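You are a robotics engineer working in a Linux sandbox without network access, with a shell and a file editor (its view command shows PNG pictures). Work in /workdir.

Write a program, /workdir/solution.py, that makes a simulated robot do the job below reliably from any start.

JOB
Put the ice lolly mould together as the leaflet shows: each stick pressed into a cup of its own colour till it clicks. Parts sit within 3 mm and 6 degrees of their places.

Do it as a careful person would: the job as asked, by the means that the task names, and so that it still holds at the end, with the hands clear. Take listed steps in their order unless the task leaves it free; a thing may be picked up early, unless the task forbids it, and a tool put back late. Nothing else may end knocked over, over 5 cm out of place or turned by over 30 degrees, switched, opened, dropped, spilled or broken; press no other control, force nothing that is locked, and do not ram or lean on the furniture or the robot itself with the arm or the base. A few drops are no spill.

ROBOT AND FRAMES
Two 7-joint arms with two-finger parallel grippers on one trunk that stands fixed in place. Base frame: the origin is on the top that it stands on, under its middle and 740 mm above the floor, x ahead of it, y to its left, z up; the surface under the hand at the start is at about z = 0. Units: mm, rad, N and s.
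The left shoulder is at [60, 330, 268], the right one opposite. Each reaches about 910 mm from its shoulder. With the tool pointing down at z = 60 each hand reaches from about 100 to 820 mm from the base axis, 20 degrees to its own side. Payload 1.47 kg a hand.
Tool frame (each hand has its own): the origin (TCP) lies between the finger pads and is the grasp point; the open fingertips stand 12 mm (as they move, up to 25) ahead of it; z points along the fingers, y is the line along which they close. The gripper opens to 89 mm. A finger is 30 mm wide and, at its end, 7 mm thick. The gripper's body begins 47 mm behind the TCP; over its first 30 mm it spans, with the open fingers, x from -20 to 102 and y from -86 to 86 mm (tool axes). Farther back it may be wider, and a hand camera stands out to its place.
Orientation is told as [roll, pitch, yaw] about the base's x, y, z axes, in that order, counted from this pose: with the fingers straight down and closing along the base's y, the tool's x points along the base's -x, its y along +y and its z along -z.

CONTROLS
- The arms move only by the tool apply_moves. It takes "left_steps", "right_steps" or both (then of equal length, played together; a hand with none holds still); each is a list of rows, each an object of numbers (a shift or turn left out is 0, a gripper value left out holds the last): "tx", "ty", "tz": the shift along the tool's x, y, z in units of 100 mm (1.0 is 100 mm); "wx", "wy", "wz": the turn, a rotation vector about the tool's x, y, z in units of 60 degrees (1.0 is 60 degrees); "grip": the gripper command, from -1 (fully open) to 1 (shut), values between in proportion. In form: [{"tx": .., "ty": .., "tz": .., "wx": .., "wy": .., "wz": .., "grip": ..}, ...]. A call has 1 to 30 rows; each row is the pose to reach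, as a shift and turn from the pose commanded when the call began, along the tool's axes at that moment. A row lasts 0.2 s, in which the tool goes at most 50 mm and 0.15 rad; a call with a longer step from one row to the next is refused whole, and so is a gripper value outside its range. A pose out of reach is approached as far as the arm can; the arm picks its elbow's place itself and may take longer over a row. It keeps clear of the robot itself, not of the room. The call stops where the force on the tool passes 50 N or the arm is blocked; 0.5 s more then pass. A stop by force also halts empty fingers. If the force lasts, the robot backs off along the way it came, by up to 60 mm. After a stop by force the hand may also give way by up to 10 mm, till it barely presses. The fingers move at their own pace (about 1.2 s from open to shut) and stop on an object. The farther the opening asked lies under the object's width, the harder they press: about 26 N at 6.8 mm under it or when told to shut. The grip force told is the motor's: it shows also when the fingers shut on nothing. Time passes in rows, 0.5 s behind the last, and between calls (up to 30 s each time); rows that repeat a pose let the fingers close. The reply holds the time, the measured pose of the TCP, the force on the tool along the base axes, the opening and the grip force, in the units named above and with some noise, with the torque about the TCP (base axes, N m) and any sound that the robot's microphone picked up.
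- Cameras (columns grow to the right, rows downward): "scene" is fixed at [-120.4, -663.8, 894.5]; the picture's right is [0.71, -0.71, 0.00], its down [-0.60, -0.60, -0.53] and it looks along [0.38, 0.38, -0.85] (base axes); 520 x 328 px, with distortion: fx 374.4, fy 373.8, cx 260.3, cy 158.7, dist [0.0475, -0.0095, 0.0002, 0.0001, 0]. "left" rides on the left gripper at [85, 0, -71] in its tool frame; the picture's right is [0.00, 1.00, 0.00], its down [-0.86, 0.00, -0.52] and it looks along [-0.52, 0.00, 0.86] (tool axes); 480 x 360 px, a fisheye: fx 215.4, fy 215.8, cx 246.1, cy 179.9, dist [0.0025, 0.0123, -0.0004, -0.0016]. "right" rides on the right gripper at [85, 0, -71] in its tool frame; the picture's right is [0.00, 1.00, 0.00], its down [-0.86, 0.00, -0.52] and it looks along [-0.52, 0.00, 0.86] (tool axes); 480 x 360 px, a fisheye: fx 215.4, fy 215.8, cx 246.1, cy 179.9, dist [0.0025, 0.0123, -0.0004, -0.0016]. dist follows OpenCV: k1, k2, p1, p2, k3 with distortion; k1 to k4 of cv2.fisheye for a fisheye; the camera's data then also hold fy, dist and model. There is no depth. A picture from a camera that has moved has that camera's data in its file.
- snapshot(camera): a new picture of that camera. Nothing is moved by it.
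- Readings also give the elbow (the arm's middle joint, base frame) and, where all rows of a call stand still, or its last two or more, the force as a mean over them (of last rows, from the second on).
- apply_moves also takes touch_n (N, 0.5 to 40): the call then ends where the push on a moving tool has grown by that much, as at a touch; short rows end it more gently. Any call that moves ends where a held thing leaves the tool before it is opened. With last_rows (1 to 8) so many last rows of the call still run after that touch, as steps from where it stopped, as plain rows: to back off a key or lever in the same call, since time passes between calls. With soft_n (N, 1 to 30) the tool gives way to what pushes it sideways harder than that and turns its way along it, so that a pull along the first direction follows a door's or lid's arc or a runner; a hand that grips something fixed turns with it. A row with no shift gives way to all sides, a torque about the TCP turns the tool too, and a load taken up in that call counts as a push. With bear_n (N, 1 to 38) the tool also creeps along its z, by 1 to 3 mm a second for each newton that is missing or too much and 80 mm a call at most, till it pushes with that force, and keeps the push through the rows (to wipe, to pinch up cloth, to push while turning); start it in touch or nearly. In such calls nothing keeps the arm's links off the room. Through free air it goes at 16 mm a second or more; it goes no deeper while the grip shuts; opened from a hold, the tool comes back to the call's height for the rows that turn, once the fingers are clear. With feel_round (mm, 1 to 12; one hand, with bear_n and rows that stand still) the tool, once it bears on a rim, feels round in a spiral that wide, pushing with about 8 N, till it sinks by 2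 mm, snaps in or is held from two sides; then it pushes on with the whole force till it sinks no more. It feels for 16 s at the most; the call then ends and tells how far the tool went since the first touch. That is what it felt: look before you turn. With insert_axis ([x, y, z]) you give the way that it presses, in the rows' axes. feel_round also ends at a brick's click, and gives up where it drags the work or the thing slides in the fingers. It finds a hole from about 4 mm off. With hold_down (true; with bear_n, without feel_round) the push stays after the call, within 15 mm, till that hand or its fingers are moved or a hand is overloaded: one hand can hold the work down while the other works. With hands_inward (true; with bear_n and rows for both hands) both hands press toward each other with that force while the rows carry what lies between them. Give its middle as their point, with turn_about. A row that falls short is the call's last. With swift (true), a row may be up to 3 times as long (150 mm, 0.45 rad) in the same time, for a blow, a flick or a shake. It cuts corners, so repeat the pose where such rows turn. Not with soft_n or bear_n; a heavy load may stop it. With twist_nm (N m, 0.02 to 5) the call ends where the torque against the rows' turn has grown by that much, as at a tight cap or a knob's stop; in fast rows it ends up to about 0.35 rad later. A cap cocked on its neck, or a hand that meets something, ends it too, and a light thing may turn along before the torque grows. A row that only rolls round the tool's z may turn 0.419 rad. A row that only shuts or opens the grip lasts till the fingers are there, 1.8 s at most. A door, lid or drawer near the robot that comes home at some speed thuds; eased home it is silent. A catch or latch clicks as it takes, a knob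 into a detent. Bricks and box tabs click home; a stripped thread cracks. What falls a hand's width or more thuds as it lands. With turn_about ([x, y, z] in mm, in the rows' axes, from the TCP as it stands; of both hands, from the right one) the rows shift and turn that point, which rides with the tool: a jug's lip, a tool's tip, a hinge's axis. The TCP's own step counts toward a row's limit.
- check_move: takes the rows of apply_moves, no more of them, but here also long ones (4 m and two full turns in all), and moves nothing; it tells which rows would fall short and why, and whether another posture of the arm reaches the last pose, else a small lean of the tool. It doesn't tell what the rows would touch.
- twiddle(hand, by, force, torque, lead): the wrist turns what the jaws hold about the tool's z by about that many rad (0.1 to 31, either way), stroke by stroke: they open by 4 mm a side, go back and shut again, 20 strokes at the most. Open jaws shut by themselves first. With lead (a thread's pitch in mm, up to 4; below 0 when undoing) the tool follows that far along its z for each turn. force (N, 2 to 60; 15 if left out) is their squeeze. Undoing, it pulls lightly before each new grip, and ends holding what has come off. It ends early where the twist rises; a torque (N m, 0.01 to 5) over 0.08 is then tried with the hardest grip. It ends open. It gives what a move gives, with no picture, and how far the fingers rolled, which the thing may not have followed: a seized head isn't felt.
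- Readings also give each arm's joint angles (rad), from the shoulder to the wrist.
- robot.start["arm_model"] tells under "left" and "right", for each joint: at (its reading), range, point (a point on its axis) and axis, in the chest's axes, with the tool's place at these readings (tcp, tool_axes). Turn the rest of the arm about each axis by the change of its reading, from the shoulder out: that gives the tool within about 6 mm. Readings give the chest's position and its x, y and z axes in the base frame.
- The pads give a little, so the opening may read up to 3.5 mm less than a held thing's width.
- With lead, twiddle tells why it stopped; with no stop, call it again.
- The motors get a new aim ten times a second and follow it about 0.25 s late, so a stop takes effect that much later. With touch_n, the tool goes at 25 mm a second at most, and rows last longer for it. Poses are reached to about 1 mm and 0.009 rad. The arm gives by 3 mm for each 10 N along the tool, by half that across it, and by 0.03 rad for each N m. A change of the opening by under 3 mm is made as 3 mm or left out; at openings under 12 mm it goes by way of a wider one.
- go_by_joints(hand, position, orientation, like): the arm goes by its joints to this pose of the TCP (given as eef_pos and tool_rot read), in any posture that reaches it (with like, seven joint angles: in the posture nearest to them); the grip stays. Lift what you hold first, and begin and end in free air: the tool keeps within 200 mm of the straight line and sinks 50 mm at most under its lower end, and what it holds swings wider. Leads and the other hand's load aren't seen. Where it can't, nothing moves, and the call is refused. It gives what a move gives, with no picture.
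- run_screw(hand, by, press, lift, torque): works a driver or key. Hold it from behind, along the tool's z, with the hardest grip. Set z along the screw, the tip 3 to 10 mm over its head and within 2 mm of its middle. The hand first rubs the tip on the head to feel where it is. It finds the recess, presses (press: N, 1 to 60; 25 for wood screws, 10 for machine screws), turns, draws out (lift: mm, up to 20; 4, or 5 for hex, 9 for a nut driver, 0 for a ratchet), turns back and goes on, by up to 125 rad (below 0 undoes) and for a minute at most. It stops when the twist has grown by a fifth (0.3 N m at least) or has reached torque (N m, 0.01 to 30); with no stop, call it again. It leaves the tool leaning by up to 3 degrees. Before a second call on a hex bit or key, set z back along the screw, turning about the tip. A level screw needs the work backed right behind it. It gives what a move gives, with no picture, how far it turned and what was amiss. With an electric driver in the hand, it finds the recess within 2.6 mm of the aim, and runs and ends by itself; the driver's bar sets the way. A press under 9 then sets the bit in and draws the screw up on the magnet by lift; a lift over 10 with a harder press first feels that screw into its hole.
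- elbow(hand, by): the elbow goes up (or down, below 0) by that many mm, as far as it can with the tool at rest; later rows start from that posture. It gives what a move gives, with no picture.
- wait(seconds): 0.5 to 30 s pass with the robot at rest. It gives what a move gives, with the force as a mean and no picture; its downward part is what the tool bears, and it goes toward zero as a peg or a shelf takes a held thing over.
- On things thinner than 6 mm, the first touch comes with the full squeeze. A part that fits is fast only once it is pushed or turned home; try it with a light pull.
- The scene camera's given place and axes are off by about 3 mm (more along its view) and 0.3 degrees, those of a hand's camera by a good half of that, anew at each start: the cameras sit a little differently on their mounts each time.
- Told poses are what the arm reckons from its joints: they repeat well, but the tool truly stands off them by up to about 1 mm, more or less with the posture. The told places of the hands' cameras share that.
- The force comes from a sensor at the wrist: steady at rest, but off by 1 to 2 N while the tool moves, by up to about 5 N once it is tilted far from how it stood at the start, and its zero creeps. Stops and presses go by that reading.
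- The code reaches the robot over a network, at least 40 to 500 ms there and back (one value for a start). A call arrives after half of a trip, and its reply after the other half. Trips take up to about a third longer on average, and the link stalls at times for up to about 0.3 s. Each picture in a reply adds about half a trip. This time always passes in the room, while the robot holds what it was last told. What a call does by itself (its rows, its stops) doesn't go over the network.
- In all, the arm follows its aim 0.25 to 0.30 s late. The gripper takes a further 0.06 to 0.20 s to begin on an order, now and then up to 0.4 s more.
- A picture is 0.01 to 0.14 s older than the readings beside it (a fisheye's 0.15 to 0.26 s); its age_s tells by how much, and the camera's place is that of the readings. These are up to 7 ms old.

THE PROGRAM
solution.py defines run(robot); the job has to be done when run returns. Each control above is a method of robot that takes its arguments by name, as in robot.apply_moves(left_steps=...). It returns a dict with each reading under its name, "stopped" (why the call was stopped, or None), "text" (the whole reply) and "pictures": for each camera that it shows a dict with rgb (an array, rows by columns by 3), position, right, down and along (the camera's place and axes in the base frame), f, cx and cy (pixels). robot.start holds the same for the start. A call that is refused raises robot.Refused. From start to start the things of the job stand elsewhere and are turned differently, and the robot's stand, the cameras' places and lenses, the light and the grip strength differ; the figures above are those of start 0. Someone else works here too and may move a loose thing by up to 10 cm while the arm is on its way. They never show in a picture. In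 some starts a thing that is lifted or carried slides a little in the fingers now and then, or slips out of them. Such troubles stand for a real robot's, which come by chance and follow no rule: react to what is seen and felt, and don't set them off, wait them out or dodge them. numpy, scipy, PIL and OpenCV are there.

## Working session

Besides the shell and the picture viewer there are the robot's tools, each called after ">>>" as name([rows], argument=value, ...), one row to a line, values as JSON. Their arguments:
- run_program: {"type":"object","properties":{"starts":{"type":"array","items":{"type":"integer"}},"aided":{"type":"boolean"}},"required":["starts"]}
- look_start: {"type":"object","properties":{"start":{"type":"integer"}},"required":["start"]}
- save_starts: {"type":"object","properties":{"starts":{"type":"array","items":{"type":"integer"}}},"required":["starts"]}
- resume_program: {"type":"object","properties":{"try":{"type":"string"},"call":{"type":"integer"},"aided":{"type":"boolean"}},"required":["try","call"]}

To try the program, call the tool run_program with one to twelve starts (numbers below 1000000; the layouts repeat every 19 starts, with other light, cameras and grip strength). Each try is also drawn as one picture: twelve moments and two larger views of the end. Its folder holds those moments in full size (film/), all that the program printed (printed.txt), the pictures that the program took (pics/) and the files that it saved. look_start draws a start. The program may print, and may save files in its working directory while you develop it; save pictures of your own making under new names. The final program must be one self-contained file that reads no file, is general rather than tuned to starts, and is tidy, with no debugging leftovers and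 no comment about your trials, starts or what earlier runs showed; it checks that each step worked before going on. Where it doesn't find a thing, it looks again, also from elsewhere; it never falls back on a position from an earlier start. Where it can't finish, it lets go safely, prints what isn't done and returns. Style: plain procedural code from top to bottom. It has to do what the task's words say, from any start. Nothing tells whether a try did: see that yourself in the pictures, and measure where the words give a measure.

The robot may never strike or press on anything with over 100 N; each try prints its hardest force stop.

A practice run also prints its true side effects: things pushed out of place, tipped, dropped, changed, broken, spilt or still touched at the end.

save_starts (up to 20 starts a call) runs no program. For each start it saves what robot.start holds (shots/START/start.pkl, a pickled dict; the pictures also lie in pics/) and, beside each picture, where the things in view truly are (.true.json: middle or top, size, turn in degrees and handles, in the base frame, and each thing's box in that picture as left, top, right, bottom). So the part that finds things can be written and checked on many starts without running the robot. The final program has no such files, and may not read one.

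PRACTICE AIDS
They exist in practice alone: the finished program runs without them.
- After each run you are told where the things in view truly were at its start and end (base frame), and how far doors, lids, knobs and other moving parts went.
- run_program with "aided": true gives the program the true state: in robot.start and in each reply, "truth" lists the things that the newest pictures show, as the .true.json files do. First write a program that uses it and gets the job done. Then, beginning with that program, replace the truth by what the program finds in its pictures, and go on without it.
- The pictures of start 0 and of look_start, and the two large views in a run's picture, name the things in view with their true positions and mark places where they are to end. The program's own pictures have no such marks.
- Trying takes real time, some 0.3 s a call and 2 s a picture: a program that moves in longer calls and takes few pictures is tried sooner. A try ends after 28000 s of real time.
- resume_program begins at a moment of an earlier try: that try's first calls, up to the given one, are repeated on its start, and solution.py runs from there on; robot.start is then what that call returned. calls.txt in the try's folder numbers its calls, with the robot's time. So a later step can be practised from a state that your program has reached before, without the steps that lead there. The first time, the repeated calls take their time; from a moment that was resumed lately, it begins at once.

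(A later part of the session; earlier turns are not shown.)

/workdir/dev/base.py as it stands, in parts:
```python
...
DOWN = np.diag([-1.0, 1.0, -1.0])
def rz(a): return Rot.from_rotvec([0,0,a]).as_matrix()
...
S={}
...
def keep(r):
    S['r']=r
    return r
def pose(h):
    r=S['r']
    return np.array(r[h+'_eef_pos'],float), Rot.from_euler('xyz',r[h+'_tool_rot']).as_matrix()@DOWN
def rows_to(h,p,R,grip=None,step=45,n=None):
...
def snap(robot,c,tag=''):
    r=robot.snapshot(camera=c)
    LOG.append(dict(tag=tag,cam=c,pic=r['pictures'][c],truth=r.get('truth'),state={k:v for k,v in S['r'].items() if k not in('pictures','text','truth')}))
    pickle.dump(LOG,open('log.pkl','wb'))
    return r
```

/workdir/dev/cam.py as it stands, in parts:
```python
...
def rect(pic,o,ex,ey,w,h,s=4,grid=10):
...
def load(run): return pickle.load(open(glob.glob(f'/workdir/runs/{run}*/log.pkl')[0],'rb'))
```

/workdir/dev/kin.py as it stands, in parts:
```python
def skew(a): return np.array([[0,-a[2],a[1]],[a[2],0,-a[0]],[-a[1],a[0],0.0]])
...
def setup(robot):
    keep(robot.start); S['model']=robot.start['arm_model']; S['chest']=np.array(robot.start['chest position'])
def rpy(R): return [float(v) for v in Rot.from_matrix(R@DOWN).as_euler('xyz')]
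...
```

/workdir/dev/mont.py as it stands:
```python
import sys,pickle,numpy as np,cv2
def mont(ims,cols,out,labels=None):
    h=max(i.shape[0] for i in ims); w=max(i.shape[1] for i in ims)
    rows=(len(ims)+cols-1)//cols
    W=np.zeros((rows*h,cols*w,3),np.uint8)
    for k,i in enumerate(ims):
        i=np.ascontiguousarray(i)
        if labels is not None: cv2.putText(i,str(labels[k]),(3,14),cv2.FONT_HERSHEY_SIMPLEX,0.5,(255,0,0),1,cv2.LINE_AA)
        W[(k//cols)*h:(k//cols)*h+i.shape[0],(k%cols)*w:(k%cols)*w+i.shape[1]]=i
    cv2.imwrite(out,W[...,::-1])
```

```bash
cd /workdir; sed 's/ pics \[\]//; s/stopped in row.*tool got/TOUCH/' runs/006_start0/printed.txt | grep -v "^right -> \[ 284"| cut -c1-900 | head -48; python3 - <<'E'
import sys; sys.path.insert(0,'dev')
from mont import *; from cam import *
L=load('006')
D=np.diag([-1.,1,-1])
def P(l,h): return np.array(l['state'][h+'_eef_pos']),Rot.from_euler('xyz',l['state'][h+'_tool_rot']).as_matrix()@D
ims=[]
for i,h,a in [(1,'right',1),(2,'right',1),(3,'right',0)]:
    p,R=P(L[i],h)
    ims.append(rect(L[i]['pic'],p-R[:,2]*80,R[:,a],-R[:,2],220,260,2.9,10))
    print(R.T@(L[i]['pic']['position']-p))
mont(ims,3,'v/m.png')
E
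```

```text
CHECK right [300, -500, 100] {'stopped': None, 'text': 'every row is in reach', 'every row is in reach': '', 'truth': [{'name': 'lolly rack', 'centre': [268.0, -145.0, 30.0], 'size': [200.0, 124.0, 60.0], 'yaw': -84.0, 'tilt': 0, 'foot_top_z': [0.0, 60.0]}, {'name': 'purple lolly cup', 'centre': [248.0, 39.0, 46.0], 'size': [50.0, 32.0, 75.0], 'yaw': -91.0, 'tilt': 0, 'foot_top_z': [8.0, 83.0]}, {'name': 'orange lolly cup', 'centre': [435.0, 134.0, 14.0], 'size': [50.0, 32.0, 75.0], 'yaw': 88.0, 'tilt': 82, 'foot_top_z': [-7.0, 35.0]}, {'name': 'green lolly cup', 'centre': [316.0, 132.0, 46.0], 'size': [50.0, 32.0, 75.0], 'yaw': -175.0, 'tilt': 0, 'foot_top_z': [8.0, 83.0]}, {'name': 'green lolly cup', 'centre': [314.0, 13.0, 46.0], 'size': [50.0, 32.0, 75.0], 'yaw': 46.0, 'tilt': 0, 'foot_top_z': [8.0, 83.0]}, {'name': 'orange lolly cup', 'centre': [250.0, 111.0, 46.0], 'size': [50.0, 3
CHECK right [188, -397, 40] {'stopped': None, 'text': "right hand would fall short: row 4 (row 4: the arm would meet the robot's body; short by 72.0 mm and 0.0 rad; no clear posture reaches the last pose from here; it does with the tool turned by [0.192, 0.192, 0.0] rad about the base axes)", 'right hand would fall short': "row 4 (row 4: the arm would meet the robot's body; short by 72.0 mm and 0.0 rad; no clear posture reaches the last pose from here; it does with the tool turned by [0.192, 0.192, 0.0] rad about the base axes)", 'truth': [{'name': 'lolly rack', 'centre': [268.0, -145.0, 30.0], 'size': [200.0, 124.0, 60.0], 'yaw': -84.0, 'tilt': 0, 'foot_top_z': [0.0, 60.0]}, {'name': 'purple lolly cup', 'centre': [248.0, 39.0, 46.0], 'size': [50.0, 32.0, 75.0], 'yaw': -91.0, 'tilt': 0, 'foot_top_z': [8.0, 83.0]}, {'name': 'orange lolly cup', 'centre': [435.0, 134.0, 14.0],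 'size': [50.0
CHECK right [1000, -397, 40] {'stopped': None, 'text': 'right hand would fall short: row 3, 4 (row 3: joint 7 at its end (1 is at the shoulder); short by 74.0 mm and 0.0 rad; no clear posture reaches the last pose from here)', 'right hand would fall short': 'row 3, 4 (row 3: joint 7 at its end (1 is at the shoulder); short by 74.0 mm and 0.0 rad; no clear posture reaches the last pose from here)', 'truth': [{'name': 'lolly rack', 'centre': [268.0, -145.0, 30.0], 'size': [200.0, 124.0, 60.0], 'yaw': -84.0, 'tilt': 0, 'foot_top_z': [0.0, 60.0]}, {'name': 'purple lolly cup', 'centre': [248.0, 39.0, 46.0], 'size': [50.0, 32.0, 75.0], 'yaw': -91.0, 'tilt': 0, 'foot_top_z': [8.0, 83.0]}, {'name': 'orange lolly cup', 'centre': [435.0, 134.0, 14.0], 'size': [50.0, 32.0, 75.0], 'yaw': 88.0, 'tilt': 82, 'foot_top_z': [-7.0, 35.0]}, {'name': 'green lolly cup', 'centre': [316.0, 132.0, 46.0], 'size'
CHECK right [385, -100, 360] {'stopped': None, 'text': 'right hand would fall short: row 4 (row 4: the arm would meet the other arm; short by 53.0 mm and 0.0 rad; no clear posture reaches the last pose from here; it does with the tool turned by [0.262, 0.0, 0.0] rad about the base axes)', 'right hand would fall short': 'row 4 (row 4: the arm would meet the other arm; short by 53.0 mm and 0.0 rad; no clear posture reaches the last pose from here; it does with the tool turned by [0.262, 0.0, 0.0] rad about the base axes)', 'truth': [{'name': 'lolly rack', 'centre': [268.0, -145.0, 30.0], 'size': [200.0, 124.0, 60.0], 'yaw': -84.0, 'tilt': 0, 'foot_top_z': [0.0, 60.0]}, {'name': 'purple lolly cup', 'centre': [248.0, 39.0, 46.0], 'size': [50.0, 32.0, 75.0], 'yaw': -91.0, 'tilt': 0, 'foot_top_z': [8.0, 83.0]}, {'name': 'orange lolly cup', 'centre': [435.0, 134.0, 14.0], 'size':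 [50.0, 32.0, 7
CHECK right [330, -450, 360] {'stopped': None, 'text': 'right hand would fall short: row 3, 4 (row 3: the arm would meet the other arm; short by 1.0 mm and 0.628 rad; another posture of the arm reaches the last pose)', 'right hand would fall short': 'row 3, 4 (row 3: the arm would meet the other arm; short by 1.0 mm and 0.628 rad; another posture of the arm reaches the last pose)', 'truth': [{'name': 'lolly rack', 'centre': [268.0, -145.0, 30.0], 'size': [200.0, 124.0, 60.0], 'yaw': -84.0, 'tilt': 0, 'foot_top_z': [0.0, 60.0]}, {'name': 'purple lolly cup', 'centre': [248.0, 39.0, 46.0], 'size': [50.0, 32.0, 75.0], 'yaw': -91.0, 'tilt': 0, 'foot_top_z': [8.0, 83.0]}, {'name': 'orange lolly cup', 'centre': [435.0, 134.0, 14.0], 'size': [50.0, 32.0, 75.0], 'yaw': 88.0, 'tilt': 82, 'foot_top_z': [-7.0, 35.0]}, {'name': 'green lolly cup', 'centre': [316.0, 132.0, 46.0], 'size': [50.0, 32.0, 7
left joints [300 150 300] at [299.5, 149.8, 299.7] like None q [0.887, -0.63, -0.18, 2.382, -0.11, 1.382, -2.379] dt 3.8 None fk err [ 0.5 -0.6  0.4]
refused it found no way there; nothing moved
CHECK right [188, -397, 40] {'stopped': None, 'text': "right hand would fall short: row 7, 8 (row 7: the arm would meet the robot's body; short by 27.0 mm and 0.0 rad; no clear posture reaches the last pose from here; it does with the tool turned by [0.192, 0.192, 0.0] rad about the base axes)", 'right hand would fall short': "row 7, 8 (row 7: the arm would meet the robot's body; short by 27.0 mm and 0.0 rad; no clear posture reaches the last pose from here; it does with the tool turned by [0.192, 0.192, 0.0] rad about the base axes)", 'truth': [{'name': 'lolly rack', 'centre': [268.0, -145.0, 30.0], 'size': [200.0, 124.0, 60.0], 'yaw': -84.0, 'tilt': 0, 'foot_top_z': [0.0, 60.0]},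 {'name': 'purple lolly cup', 'centre': [248.0, 39.0, 46.0], 'size': [50.0, 32.0, 75.0], 'yaw': -91.0, 'tilt': 0, 'foot_top_z': [8.0, 83.0]}, {'name': 'orange lolly cup', 'centre': [435.0, 134.0, 14.0], 'size':
right joints [ 188 -397  150] at [187.8, -396.8, 149.6] like None q [-0.4, -1.421, -0.086, 3.119, -0.084, 1.442, 1.169] dt 3.3 None fk err [0.4 0.  0.3]
CHECK right [188, -397, 40] {'stopped': None, 'text': 'right hand would fall short: row 2, 3 (row 2: joint 2, 4 at its end (1 is at the shoulder); short by 14.0 mm and 0.0 rad; another posture of the arm reaches the last pose)', 'right hand would fall short': 'row 2, 3 (row 2: joint 2, 4 at its end (1 is at the shoulder); short by 14.0 mm and 0.0 rad; another posture of the arm reaches the last pose)', 'truth': [{'name': 'lolly rack', 'centre': [268.0, -145.0, 30.0], 'size': [200.0, 124.0, 60.0], 'yaw': -84.0, 'tilt': 0, 'foot_top_z': [0.0, 60.0]}, {'name': 'purple lolly cup', 'centre': [248.0, 39.0, 46.0], 'size': [50.0, 32.0, 75.0], 'yaw': -91.0, 'tilt': 0, 'foot_top_z': [8.0, 83.0]}, {'name': 'orange lolly cup', 'centre': [435.0, 134.0, 14.0], 'size': [50.0, 32.0, 75.0], 'yaw': 88.0, 'tilt': 82, 'foot_top_z': [-7.0, 35.0]}, {'name': 'green lolly cup', 'centre': [316.0, 132.0, 46.0], '
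right joints [ 188 -397  150] at [187.9, -397.3, 150.0] like None q [0.3, -1.689, -0.665, 3.058, -0.674, 1.756, -1.326] dt 4.2 None fk err [ 0.   0.2 -0.2]
CHECK right [188, -397, 40] {'stopped': None, 'text': 'right hand would fall short: row 2, 3 (row 2: joint 2, 4 at its end (1 is at the shoulder); short by 14.0 mm and 0.0 rad; another posture of the arm reaches the last pose)', 'right hand would fall short': 'row 2, 3 (row 2: joint 2, 4 at its end (1 is at the shoulder); short by 14.0 mm and 0.0 rad; another posture of the arm reaches the last pose)', 'truth': [{'name': 'lolly rack', 'centre': [268.0, -145.0, 30.0], 'size': [200.0, 124.0, 60.0], 'yaw': -84.0, 'tilt': 0, 'foot_top_z': [0.0, 60.0]}, {'name': 'purple lolly cup', 'centre': [248.0, 39.0, 46.0], 'size': [50.0, 32.0, 75.0], 'yaw': -91.0, 'tilt': 0, 'foot_top_z': [8.0, 83.0]}, {'name': 'orange lolly cup', 'centre': [435.0, 134.0, 14.0], 'size': [50.0, 32.0, 75.0], 'yaw': 88.0, 'tilt': 82, 'foot_top_z': [-7.0, 35.0]}, {'name': 'green lolly cup', 'centre': [316.0, 132.0, 46.0], '
right joints [ 120 -497  150] at [120.0, -497.4, 150.2] like None q [-0.354, -1.517, -0.777, 2.981, -0.773, 1.635, -0.326] dt 2.6 None fk err [ 0.2 -0.  -0.2]
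CHECK right [120, -497, 40] {'stopped': None, 'text': 'every row is in reach', 'every row is in reach': '', 'truth': [{'name': 'lolly rack', 'centre': [268.0, -145.0, 30.0], 'size': [200.0, 124.0, 60.0], 'yaw': -84.0, 'tilt': 0, 'foot_top_z': [0.0, 60.0]}, {'name': 'purple lolly cup', 'centre': [248.0, 39.0, 46.0], 'size': [50.0, 32.0, 75.0], 'yaw': -91.0, 'tilt': 0, 'foot_top_z': [8.0, 83.0]}, {'name': 'orange lolly cup', 'centre': [435.0, 134.0, 14.0], 'size': [50.0, 32.0, 75.0], 'yaw': 88.0, 'tilt': 82, 'foot_top_z': [-7.0, 35.0]}, {'name': 'green lolly cup', 'centre': [316.0, 132.0, 46.0], 'size': [50.0, 32.0, 75.0], 'yaw': -175.0, 'tilt': 0, 'foot_top_z': [8.0, 83.0]}, {'name': 'green lolly cup', 'centre': [314.0, 13.0, 46.0], 'size': [50.0, 32.0, 75.0], 'yaw': 46.0, 'tilt': 0, 'foot_top_z': [8.0, 83.0]}, {'name': 'orange lolly cup', 'centre': [250.0, 111.0, 46.0], 'size': [50.0, 32
right joints [ 330 -450  250] at [330.3, -449.9, 249.8] like [-0.95 -0.65  0.34  2.18  0.2   1.59  2.47] q [-1.216, -0.798, 0.621, 2.508, 0.442, 1.351, 2.29] dt 4.3 None fk err [ 0.1 -0.2  0.3]
right grip 1 gap 0.0 21.1 None 22.5
right -> [ 242 -450  110] at [ 242.3 -449.8  109.7] rot err 0.007 stop None F [0.0, -0.1, 0.2] gap 0.0 t 23.9 q [-0.791, -0.817, 0.267, 3.039, 0.239, 0.918, 0.82]
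right -> [ 242 -450   70] at [ 242.  -450.1   80.5] rot err 0.005 stop TOUCH F [0.0, -0.1, 0.8] gap 0.0 t 28.1 q [-0.784, -0.702, 0.283, 3.082, 0.262, 0.763, 0.815]
right -> [ 242 -450  110] at [ 241.4 -449.9  110. ] rot err 0.009 stop None F [0.0, -0.1, 0.1] gap 0.0 t 29.1 q [-0.784, -0.833, 0.258, 3.047, 0.237, 0.915, 0.812]
depth 4
right -> [ 255.  -460.    76.5] at [ 258.7 -460.3   76.6] rot err 0.005 stop TOUCH F [0.2, -0.3, -0.1] gap 0.0 t 36.5 q [-0.799, -0.579, 0.291, 3.032, 0.25, 0.682, 0.826]
depth 9
right -> [ 255.  -460.    71.5] at [ 264.9 -460.    71.7] rot err 0.005 stop TOUCH F [0.1, 0.2, -0.1] gap 0.0 t 42.8 q [-0.796, -0.525, 0.3, 3.014, 0.246, 0.649, 0.834]
depth 14
right -> [ 255.  -460.    66.5] at [ 264.  -460.    66.7] rot err 0.008 stop TOUCH F [0.2, -0.1, 0.2] gap 0.0 t 49.2 q [-0.792, -0.513, 0.302, 3.03, 0.25, 0.616, 0.843]
depth 22
right -> [ 255.  -460.    58.5] at [ 262.9 -460.3   58.1] rot err 0.004 stop TOUCH F [0.2, 0.3, 0.0] gap 0.0 t 55.8 q [-0.791, -0.471, 0.295, 3.037, 0.251, 0.569, 0.829]
depth 30
right -> [ 255.  -460.    50.5] at [ 262.2 -460.3   50.4] rot err 0.003 stop TOUCH F [0.4, 0.1, 0.0] gap 0.0 t 62.6 q [-0.792, -0.433, 0.3, 3.042, 0.246, 0.527, 0.84]
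depth 38
right -> [ 255.  -460.    42.5] at [ 262.  -460.1   42.8] rot err 0.007 stop TOUCH F [0.5, 0.1, 0.0] gap 0.0 t 69.3 q [-0.791, -0.393, 0.298, 3.049, 0.243, 0.482, 0.836]
depth 44
right -> [ 255.  -460.    36.5] at [ 263.9 -459.9   36.7] rot err 0.004 stop TOUCH F [0.2, 0.3, 0.0] gap 0.0 t 75.8 q [-0.792, -0.353, 0.305, 3.044, 0.241, 0.447, 0.852]
[{'name': 'lolly stick board', 'centre': [277.0, -406.0, 28.0], 'size': [220.0, 150.0, 56.0], 'yaw': -91.0, 'tilt': 0, 'foot_top_z': [0.0, 56.0]}, {'name': 'lolly cup board', 'centre': [290.0, 110.0, 4.0], 'size': [220.0, 150.0, 8.0], 'yaw': -91.0, 'tilt': 0, 'foot_top_z': [0.0, 8.0]}]
right -> [ 300 -200  220] at [ 300.5 -199.9  220.5] rot err 0.007 stop None F [0.6, -0.5, -0.5] gap 0.0 t 82.7 q [-0.438, -0.108, -0.066, 2.794, 1.105, 1.775, 0.414]
left -> [ 370 -260  350] at [ 364.9 -230.1  345.3] rot err 0.002 stop None F [0.2, 0.4, 0.1] gap 88.8 t 85.9 q [1.063, 0.841, 0.038, 0.452, -0.033, 1.848, -2.061]
right -> [ 300 -200  220] at [ 300.3 -199.2  219.4] rot err 0.000 stop None F [0.7, -0.2, -0.5] gap 50.4 t 88.0 q [-0.438, -0.101, -0.065, 2.796, 1.108, 1.775, 0.4]
left -> [ 370 -260  350] at [ 364.7 -231.   344.8] rot err 0.004 stop None F [-0.1, 0.2, 0.3] gap 88.8 t 89.0 q [1.068, 0.853, 0.023, 0.435, -0.019, 1.855, -2.063]
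right -> [ 300 -200  220] at [ 299.7 -200.5  220.2] rot err 0.006 stop None F [0.7, -0.7, -0.4] gap 50.4 t 92.8 q [-0.396, -0.108, -0.115, 2.801, 1.105, 1.772, -1.169]
left -> [ 370 -260  420] at [ 364.5 -230.3  346.7] rot err 0.004 stop None F [0.1, 0.0, 0.2] gap 88.8 t 94.4 q [1.07, 0.86, 0.021, 0.414, -0.019, 1.866, -2.063]
[-195.1014973    20.72686671  -28.67041589]
[-195.79830846   20.74173063  -31.48305918]
[ -19.34625885 -195.06506577  -30.17221212]
```

View /workdir/v/m.png

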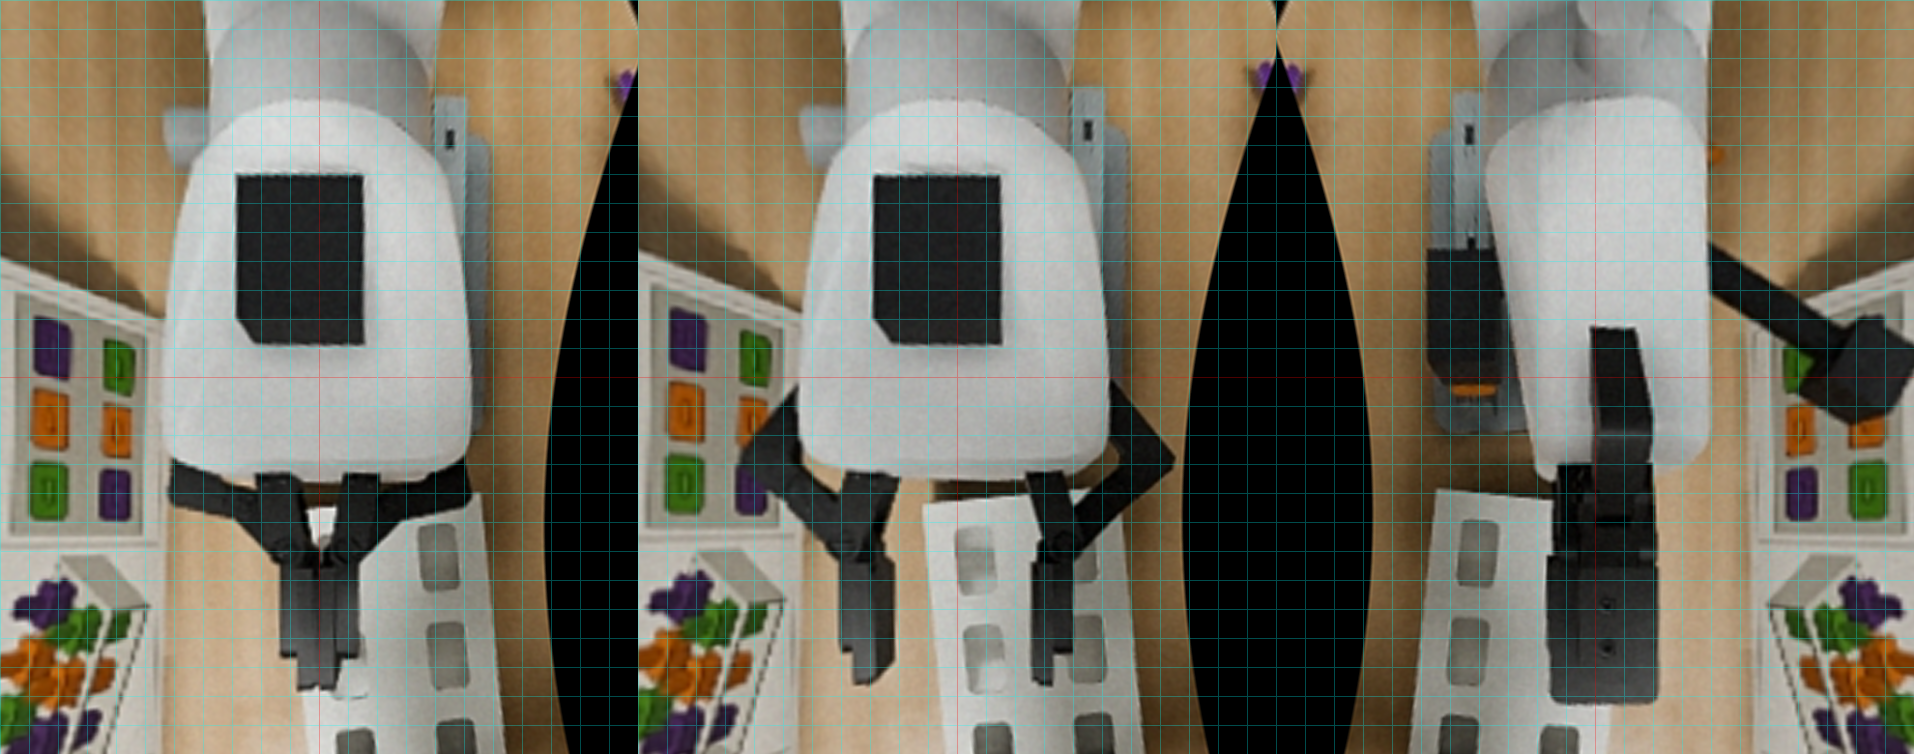

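```bash
cd /workdir; cat > dev/bik.py <<'E'
def bfk(h,Q):
    m=S['model'][h]; n=len(Q); R=np.tile(np.eye(3),(n,1,1)); t=np.tile(S['chest'],(n,1)); pts=[]; axes=[]
    for i in range(7):
        a=np.array(m['axis'][i]); a=a/np.linalg.norm(a); p=np.array(m['point'][i])
        pts.append(R@p+t); axes.append(R@a)
        K=skew(a); d=(Q[:,i]-m['at'][i])[:,None,None]
        R=R@(np.eye(3)+np.sin(d)*K+(1-np.cos(d))*(K@K))
        t=pts[-1]-R@p
    return R@m['tcp']+t,R@np.array(m['tool_axes']).T,np.stack(pts,1),np.stack(axes,1)
def bik(h,P,R,Q,its=70):
    lo,hi=np.array(S['model'][h]['range']).T; Q=np.array(Q,float)
    for it in range(its):
        pp,RR,pts,ax=bfk(h,Q)
        e=np.c_[(P-pp)/300,Rot.from_matrix(R@RR.transpose(0,2,1)).as_rotvec()]
        J=np.concatenate([np.cross(ax,pp[:,None]-pts)/300,ax],2).transpose(0,2,1)
        push=0.25*(np.exp((lo-Q)/0.2)-np.exp((Q-hi)/0.2))*(it<its-8)
        rest=e-(J@push[...,None])[...,0]
        d=push+(J.transpose(0,2,1)@np.linalg.solve(J@J.transpose(0,2,1)+0.001*np.eye(6),rest[...,None]))[...,0]
        Q=np.clip(Q+d*np.minimum(1,0.5/np.abs(d).max(1,keepdims=True).clip(1e-9)),lo+.01,hi-.01)
    return Q,np.abs(e).max(1)<3e-3
E
cat > dev/t_ik.py <<'E'
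import time
exec(open('dev/base.py').read()); exec(open('dev/kin.py').read()); exec(open('dev/bik.py').read())
st=pickle.load(open('shots/0/start.pkl','rb'))
S['model']=st['arm_model']; S['chest']=np.array(st['chest position'])
lo,hi=np.array(S['model']['right']['range']).T
rs=np.random.RandomState(0)
np.set_printoptions(suppress=True,linewidth=200)
for p,yaw in [([188,-397,45],1.57),([186,-267,118],0),([185,-436,45],0)]:
    t=time.time()
    Q,ok=bik('right',np.array(p,float),rz(yaw)@DOWN,lo+(hi-lo)*rs.rand(200,7))
    Q=Q[ok]; mar=np.minimum(Q-lo,hi-Q).min(1); o=np.argsort(-mar); _,_,pts,_=bfk('right',Q)
    print(p,ok.sum(),time.time()-t)
    shown=[]
    for i in o:
        if all(np.abs(Q[i]-Q[j]).max()>0.7 for j in shown) and len(shown)<9:
            shown.append(i); print(' ',np.round(Q[i],2),'margin %.2f'%mar[i],'elbow',np.round(pts[i,3]),'wrist',np.round(pts[i,5]))
E
python3 dev/t_ik.py
```

```text
[188, -397, 45] 47 0.08023834228515625
  [-1.38 -0.26  0.71  2.89 -2.77 -0.49 -2.59] margin 0.27 elbow [  87. -286.  561.] wrist [ 228. -462.  292.]
  [ 1.7   0.28 -2.38  2.89 -2.72 -0.49 -2.65] margin 0.27 elbow [  90. -281.  560.] wrist [ 224. -464.  292.]
  [ 0.56 -0.31 -0.81  2.9   2.67 -0.51 -1.37] margin 0.26 elbow [  33. -392.  558.] wrist [ 262. -382.  292.]
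  [-2.31  0.47  2.16  2.95  2.41 -0.6  -1.02] margin 0.21 elbow [  20. -438.  542.] wrist [ 253. -357.  292.]
  [ 1.07 -0.76 -1.13  3.02  2.12 -0.82 -0.66] margin 0.14 elbow [  11. -516.  495.] wrist [ 235. -337.  292.]
  [-2.1  -0.91  1.19  3.04 -2.02 -0.95  2.73] margin 0.12 elbow [ 212. -165.  464.] wrist [ 158. -467.  292.]
  [ 1.03  0.95 -1.94  3.04 -2.   -0.99  2.71] margin 0.12 elbow [ 219. -161.  454.] wrist [ 156. -466.  292.]
  [ 2.97  0.18  2.88  2.87  3.03 -0.46 -1.9 ] margin 0.02 elbow [  54. -343.  565.] wrist [ 260. -421.  292.]
[186, -267, 118] 85 0.07939362525939941
  [ 1.35 -0.6  -0.59  2.84  2.72 -0.86  1.14] margin 0.32 elbow [  61. -462.  535.] wrist [ 218. -198.  365.]
  [-0.47 -0.62  0.61  2.85 -2.69 -0.87 -0.25] margin 0.31 elbow [ -46. -243.  532.] wrist [ 260. -286.  365.]
  [-1.5   0.75  2.4   2.88  2.54 -0.96  1.42] margin 0.28 elbow [ 107. -500.  508.] wrist [ 197. -192.  365.]
  [ 2.37  0.8  -2.37  2.89 -2.5  -0.99 -0.56] margin 0.27 elbow [ -46. -176.  499.] wrist [ 250. -307.  365.]
  [-2.99  0.46 -2.93  2.81 -3.01 -0.78  0.25] margin 0.05 elbow [ -25. -332.  553.] wrist [ 260. -248.  365.]
  [ 2.74  1.93 -2.25  3.12  0.9   1.94  2.75] margin 0.04 elbow [-186. -180.  196.] wrist [ 116. -238.  365.]
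  [-0.33 -1.85  0.86  3.14  0.86  1.86  2.82] margin 0.02 elbow [-202. -198.  219.] wrist [ 114. -243.  365.]
  [-1.99  1.75  2.35  3.15 -0.79  1.75 -1.99] margin 0.01 elbow [ -27. -614.  251.] wrist [ 156. -337.  366.]
[185, -436, 45] 36 0.08023333549499512
  [-1.85 -0.24  0.96  2.83 -2.71 -0.5  -1.29] margin 0.33 elbow [ 113. -302.  560.] wrist [ 206. -509.  292.]
  [ 0.54 -0.29 -1.01  2.84  2.63 -0.52 -0.  ] margin 0.32 elbow [  34. -397.  557.] wrist [ 261. -436.  292.]
  [ 1.17  0.31 -2.11  2.84 -2.6  -0.52 -1.45] margin 0.31 elbow [ 126. -290.  555.] wrist [ 195. -511.  292.]
  [-2.45  0.41  2.04  2.87  2.44 -0.58  0.25] margin 0.28 elbow [  17. -427.  546.] wrist [ 259. -417.  292.]
  [ 0.93 -0.8  -1.24  2.96  2.05 -0.87  0.7 ] margin 0.20 elbow [ -20. -518.  484.] wrist [ 243. -387.  292.]
  [ 0.78  0.88 -1.88  2.97 -2.   -0.94 -2.16] margin 0.19 elbow [ 249. -213.  466.] wrist [ 143. -499.  292.]
  [ 2.89  0.12  2.74  2.8   3.03 -0.46 -0.55] margin 0.02 elbow [  66. -353.  565.] wrist [ 250. -476.  292.]
```

```bash
cd /workdir; cat > dev/e4.py <<'E'
def go(robot,h,p,R):
    p=np.array(p,float)
    rows=rows_to(h,p,R)
    if len(rows)<=30 and 'every row is in reach' in robot.check_move(**{h+'_steps':rows}):
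        keep(robot.apply_moves(**{h+'_steps':rows})); return True
    p0,R0=pose(h)
    if p0[2]<200: keep(robot.apply_moves(**{h+'_steps':rows_to(h,np.r_[p0[:2],220],R0)}))
    try: keep(robot.go_by_joints(hand=h,position=[float(p[0]),float(p[1]),float(max(p[2],220))],orientation=rpy(R)))
    except robot.Refused as e: print('refused',h,p); return False
    keep(robot.apply_moves(**{h+'_steps':rows_to(h,p,R)})); return True
def run(robot):
    setup(robot)
    T={}
    def see(h,tag):
        r=snap(robot,h,tag)
        for t in r['truth']:
            if 'centre' in t: T[(t['name'],tuple(t['centre']))]=t
    go(robot,'right',[250,-620,300],DOWN)
    for p in [(270,130,260),(230,-10,260),(310,-150,260)]:
        if go(robot,'left',p,DOWN): see('left','survey')
    rack=[t for t in T.values() if 'rack' in t['name']][0]['centre']
    def view(h,c,yaw,z,back,tag):
        R=rz(yaw)@DOWN
        if go(robot,h,np.r_[c[:2],z]-R[:,0]*back,R): see(h,tag)
    for yaw in (1.3,0,-1.3): view('left',rack,yaw,180,50,'rack')
    for t in list(T.values()):
        if t['name'].endswith('cup') and t['tilt']>30:
            view('left',t['centre'],-0.8,140,0,'cup'); view('left',t['centre'],0.6,140,20,'cup')
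    go(robot,'left',[250,450,300],DOWN)
    for p in [(290,-300,260),(310,-450,260),(230,-580,260)]:
        if go(robot,'right',p,DOWN): see('right','survey')
    for yaw in (1.3,0): view('right',rack,yaw,180,50,'rack')
    for t in list(T.values()):
        if t['name'].endswith('stick') and t['tilt']>0:
            view('right',t['centre'],1.5,140,0,'stick'); view('right',t['centre'],0.0,140,70,'stick')
E
cat dev/base.py dev/kin.py dev/e4.py > solution.py
```

```text
(no output)
```

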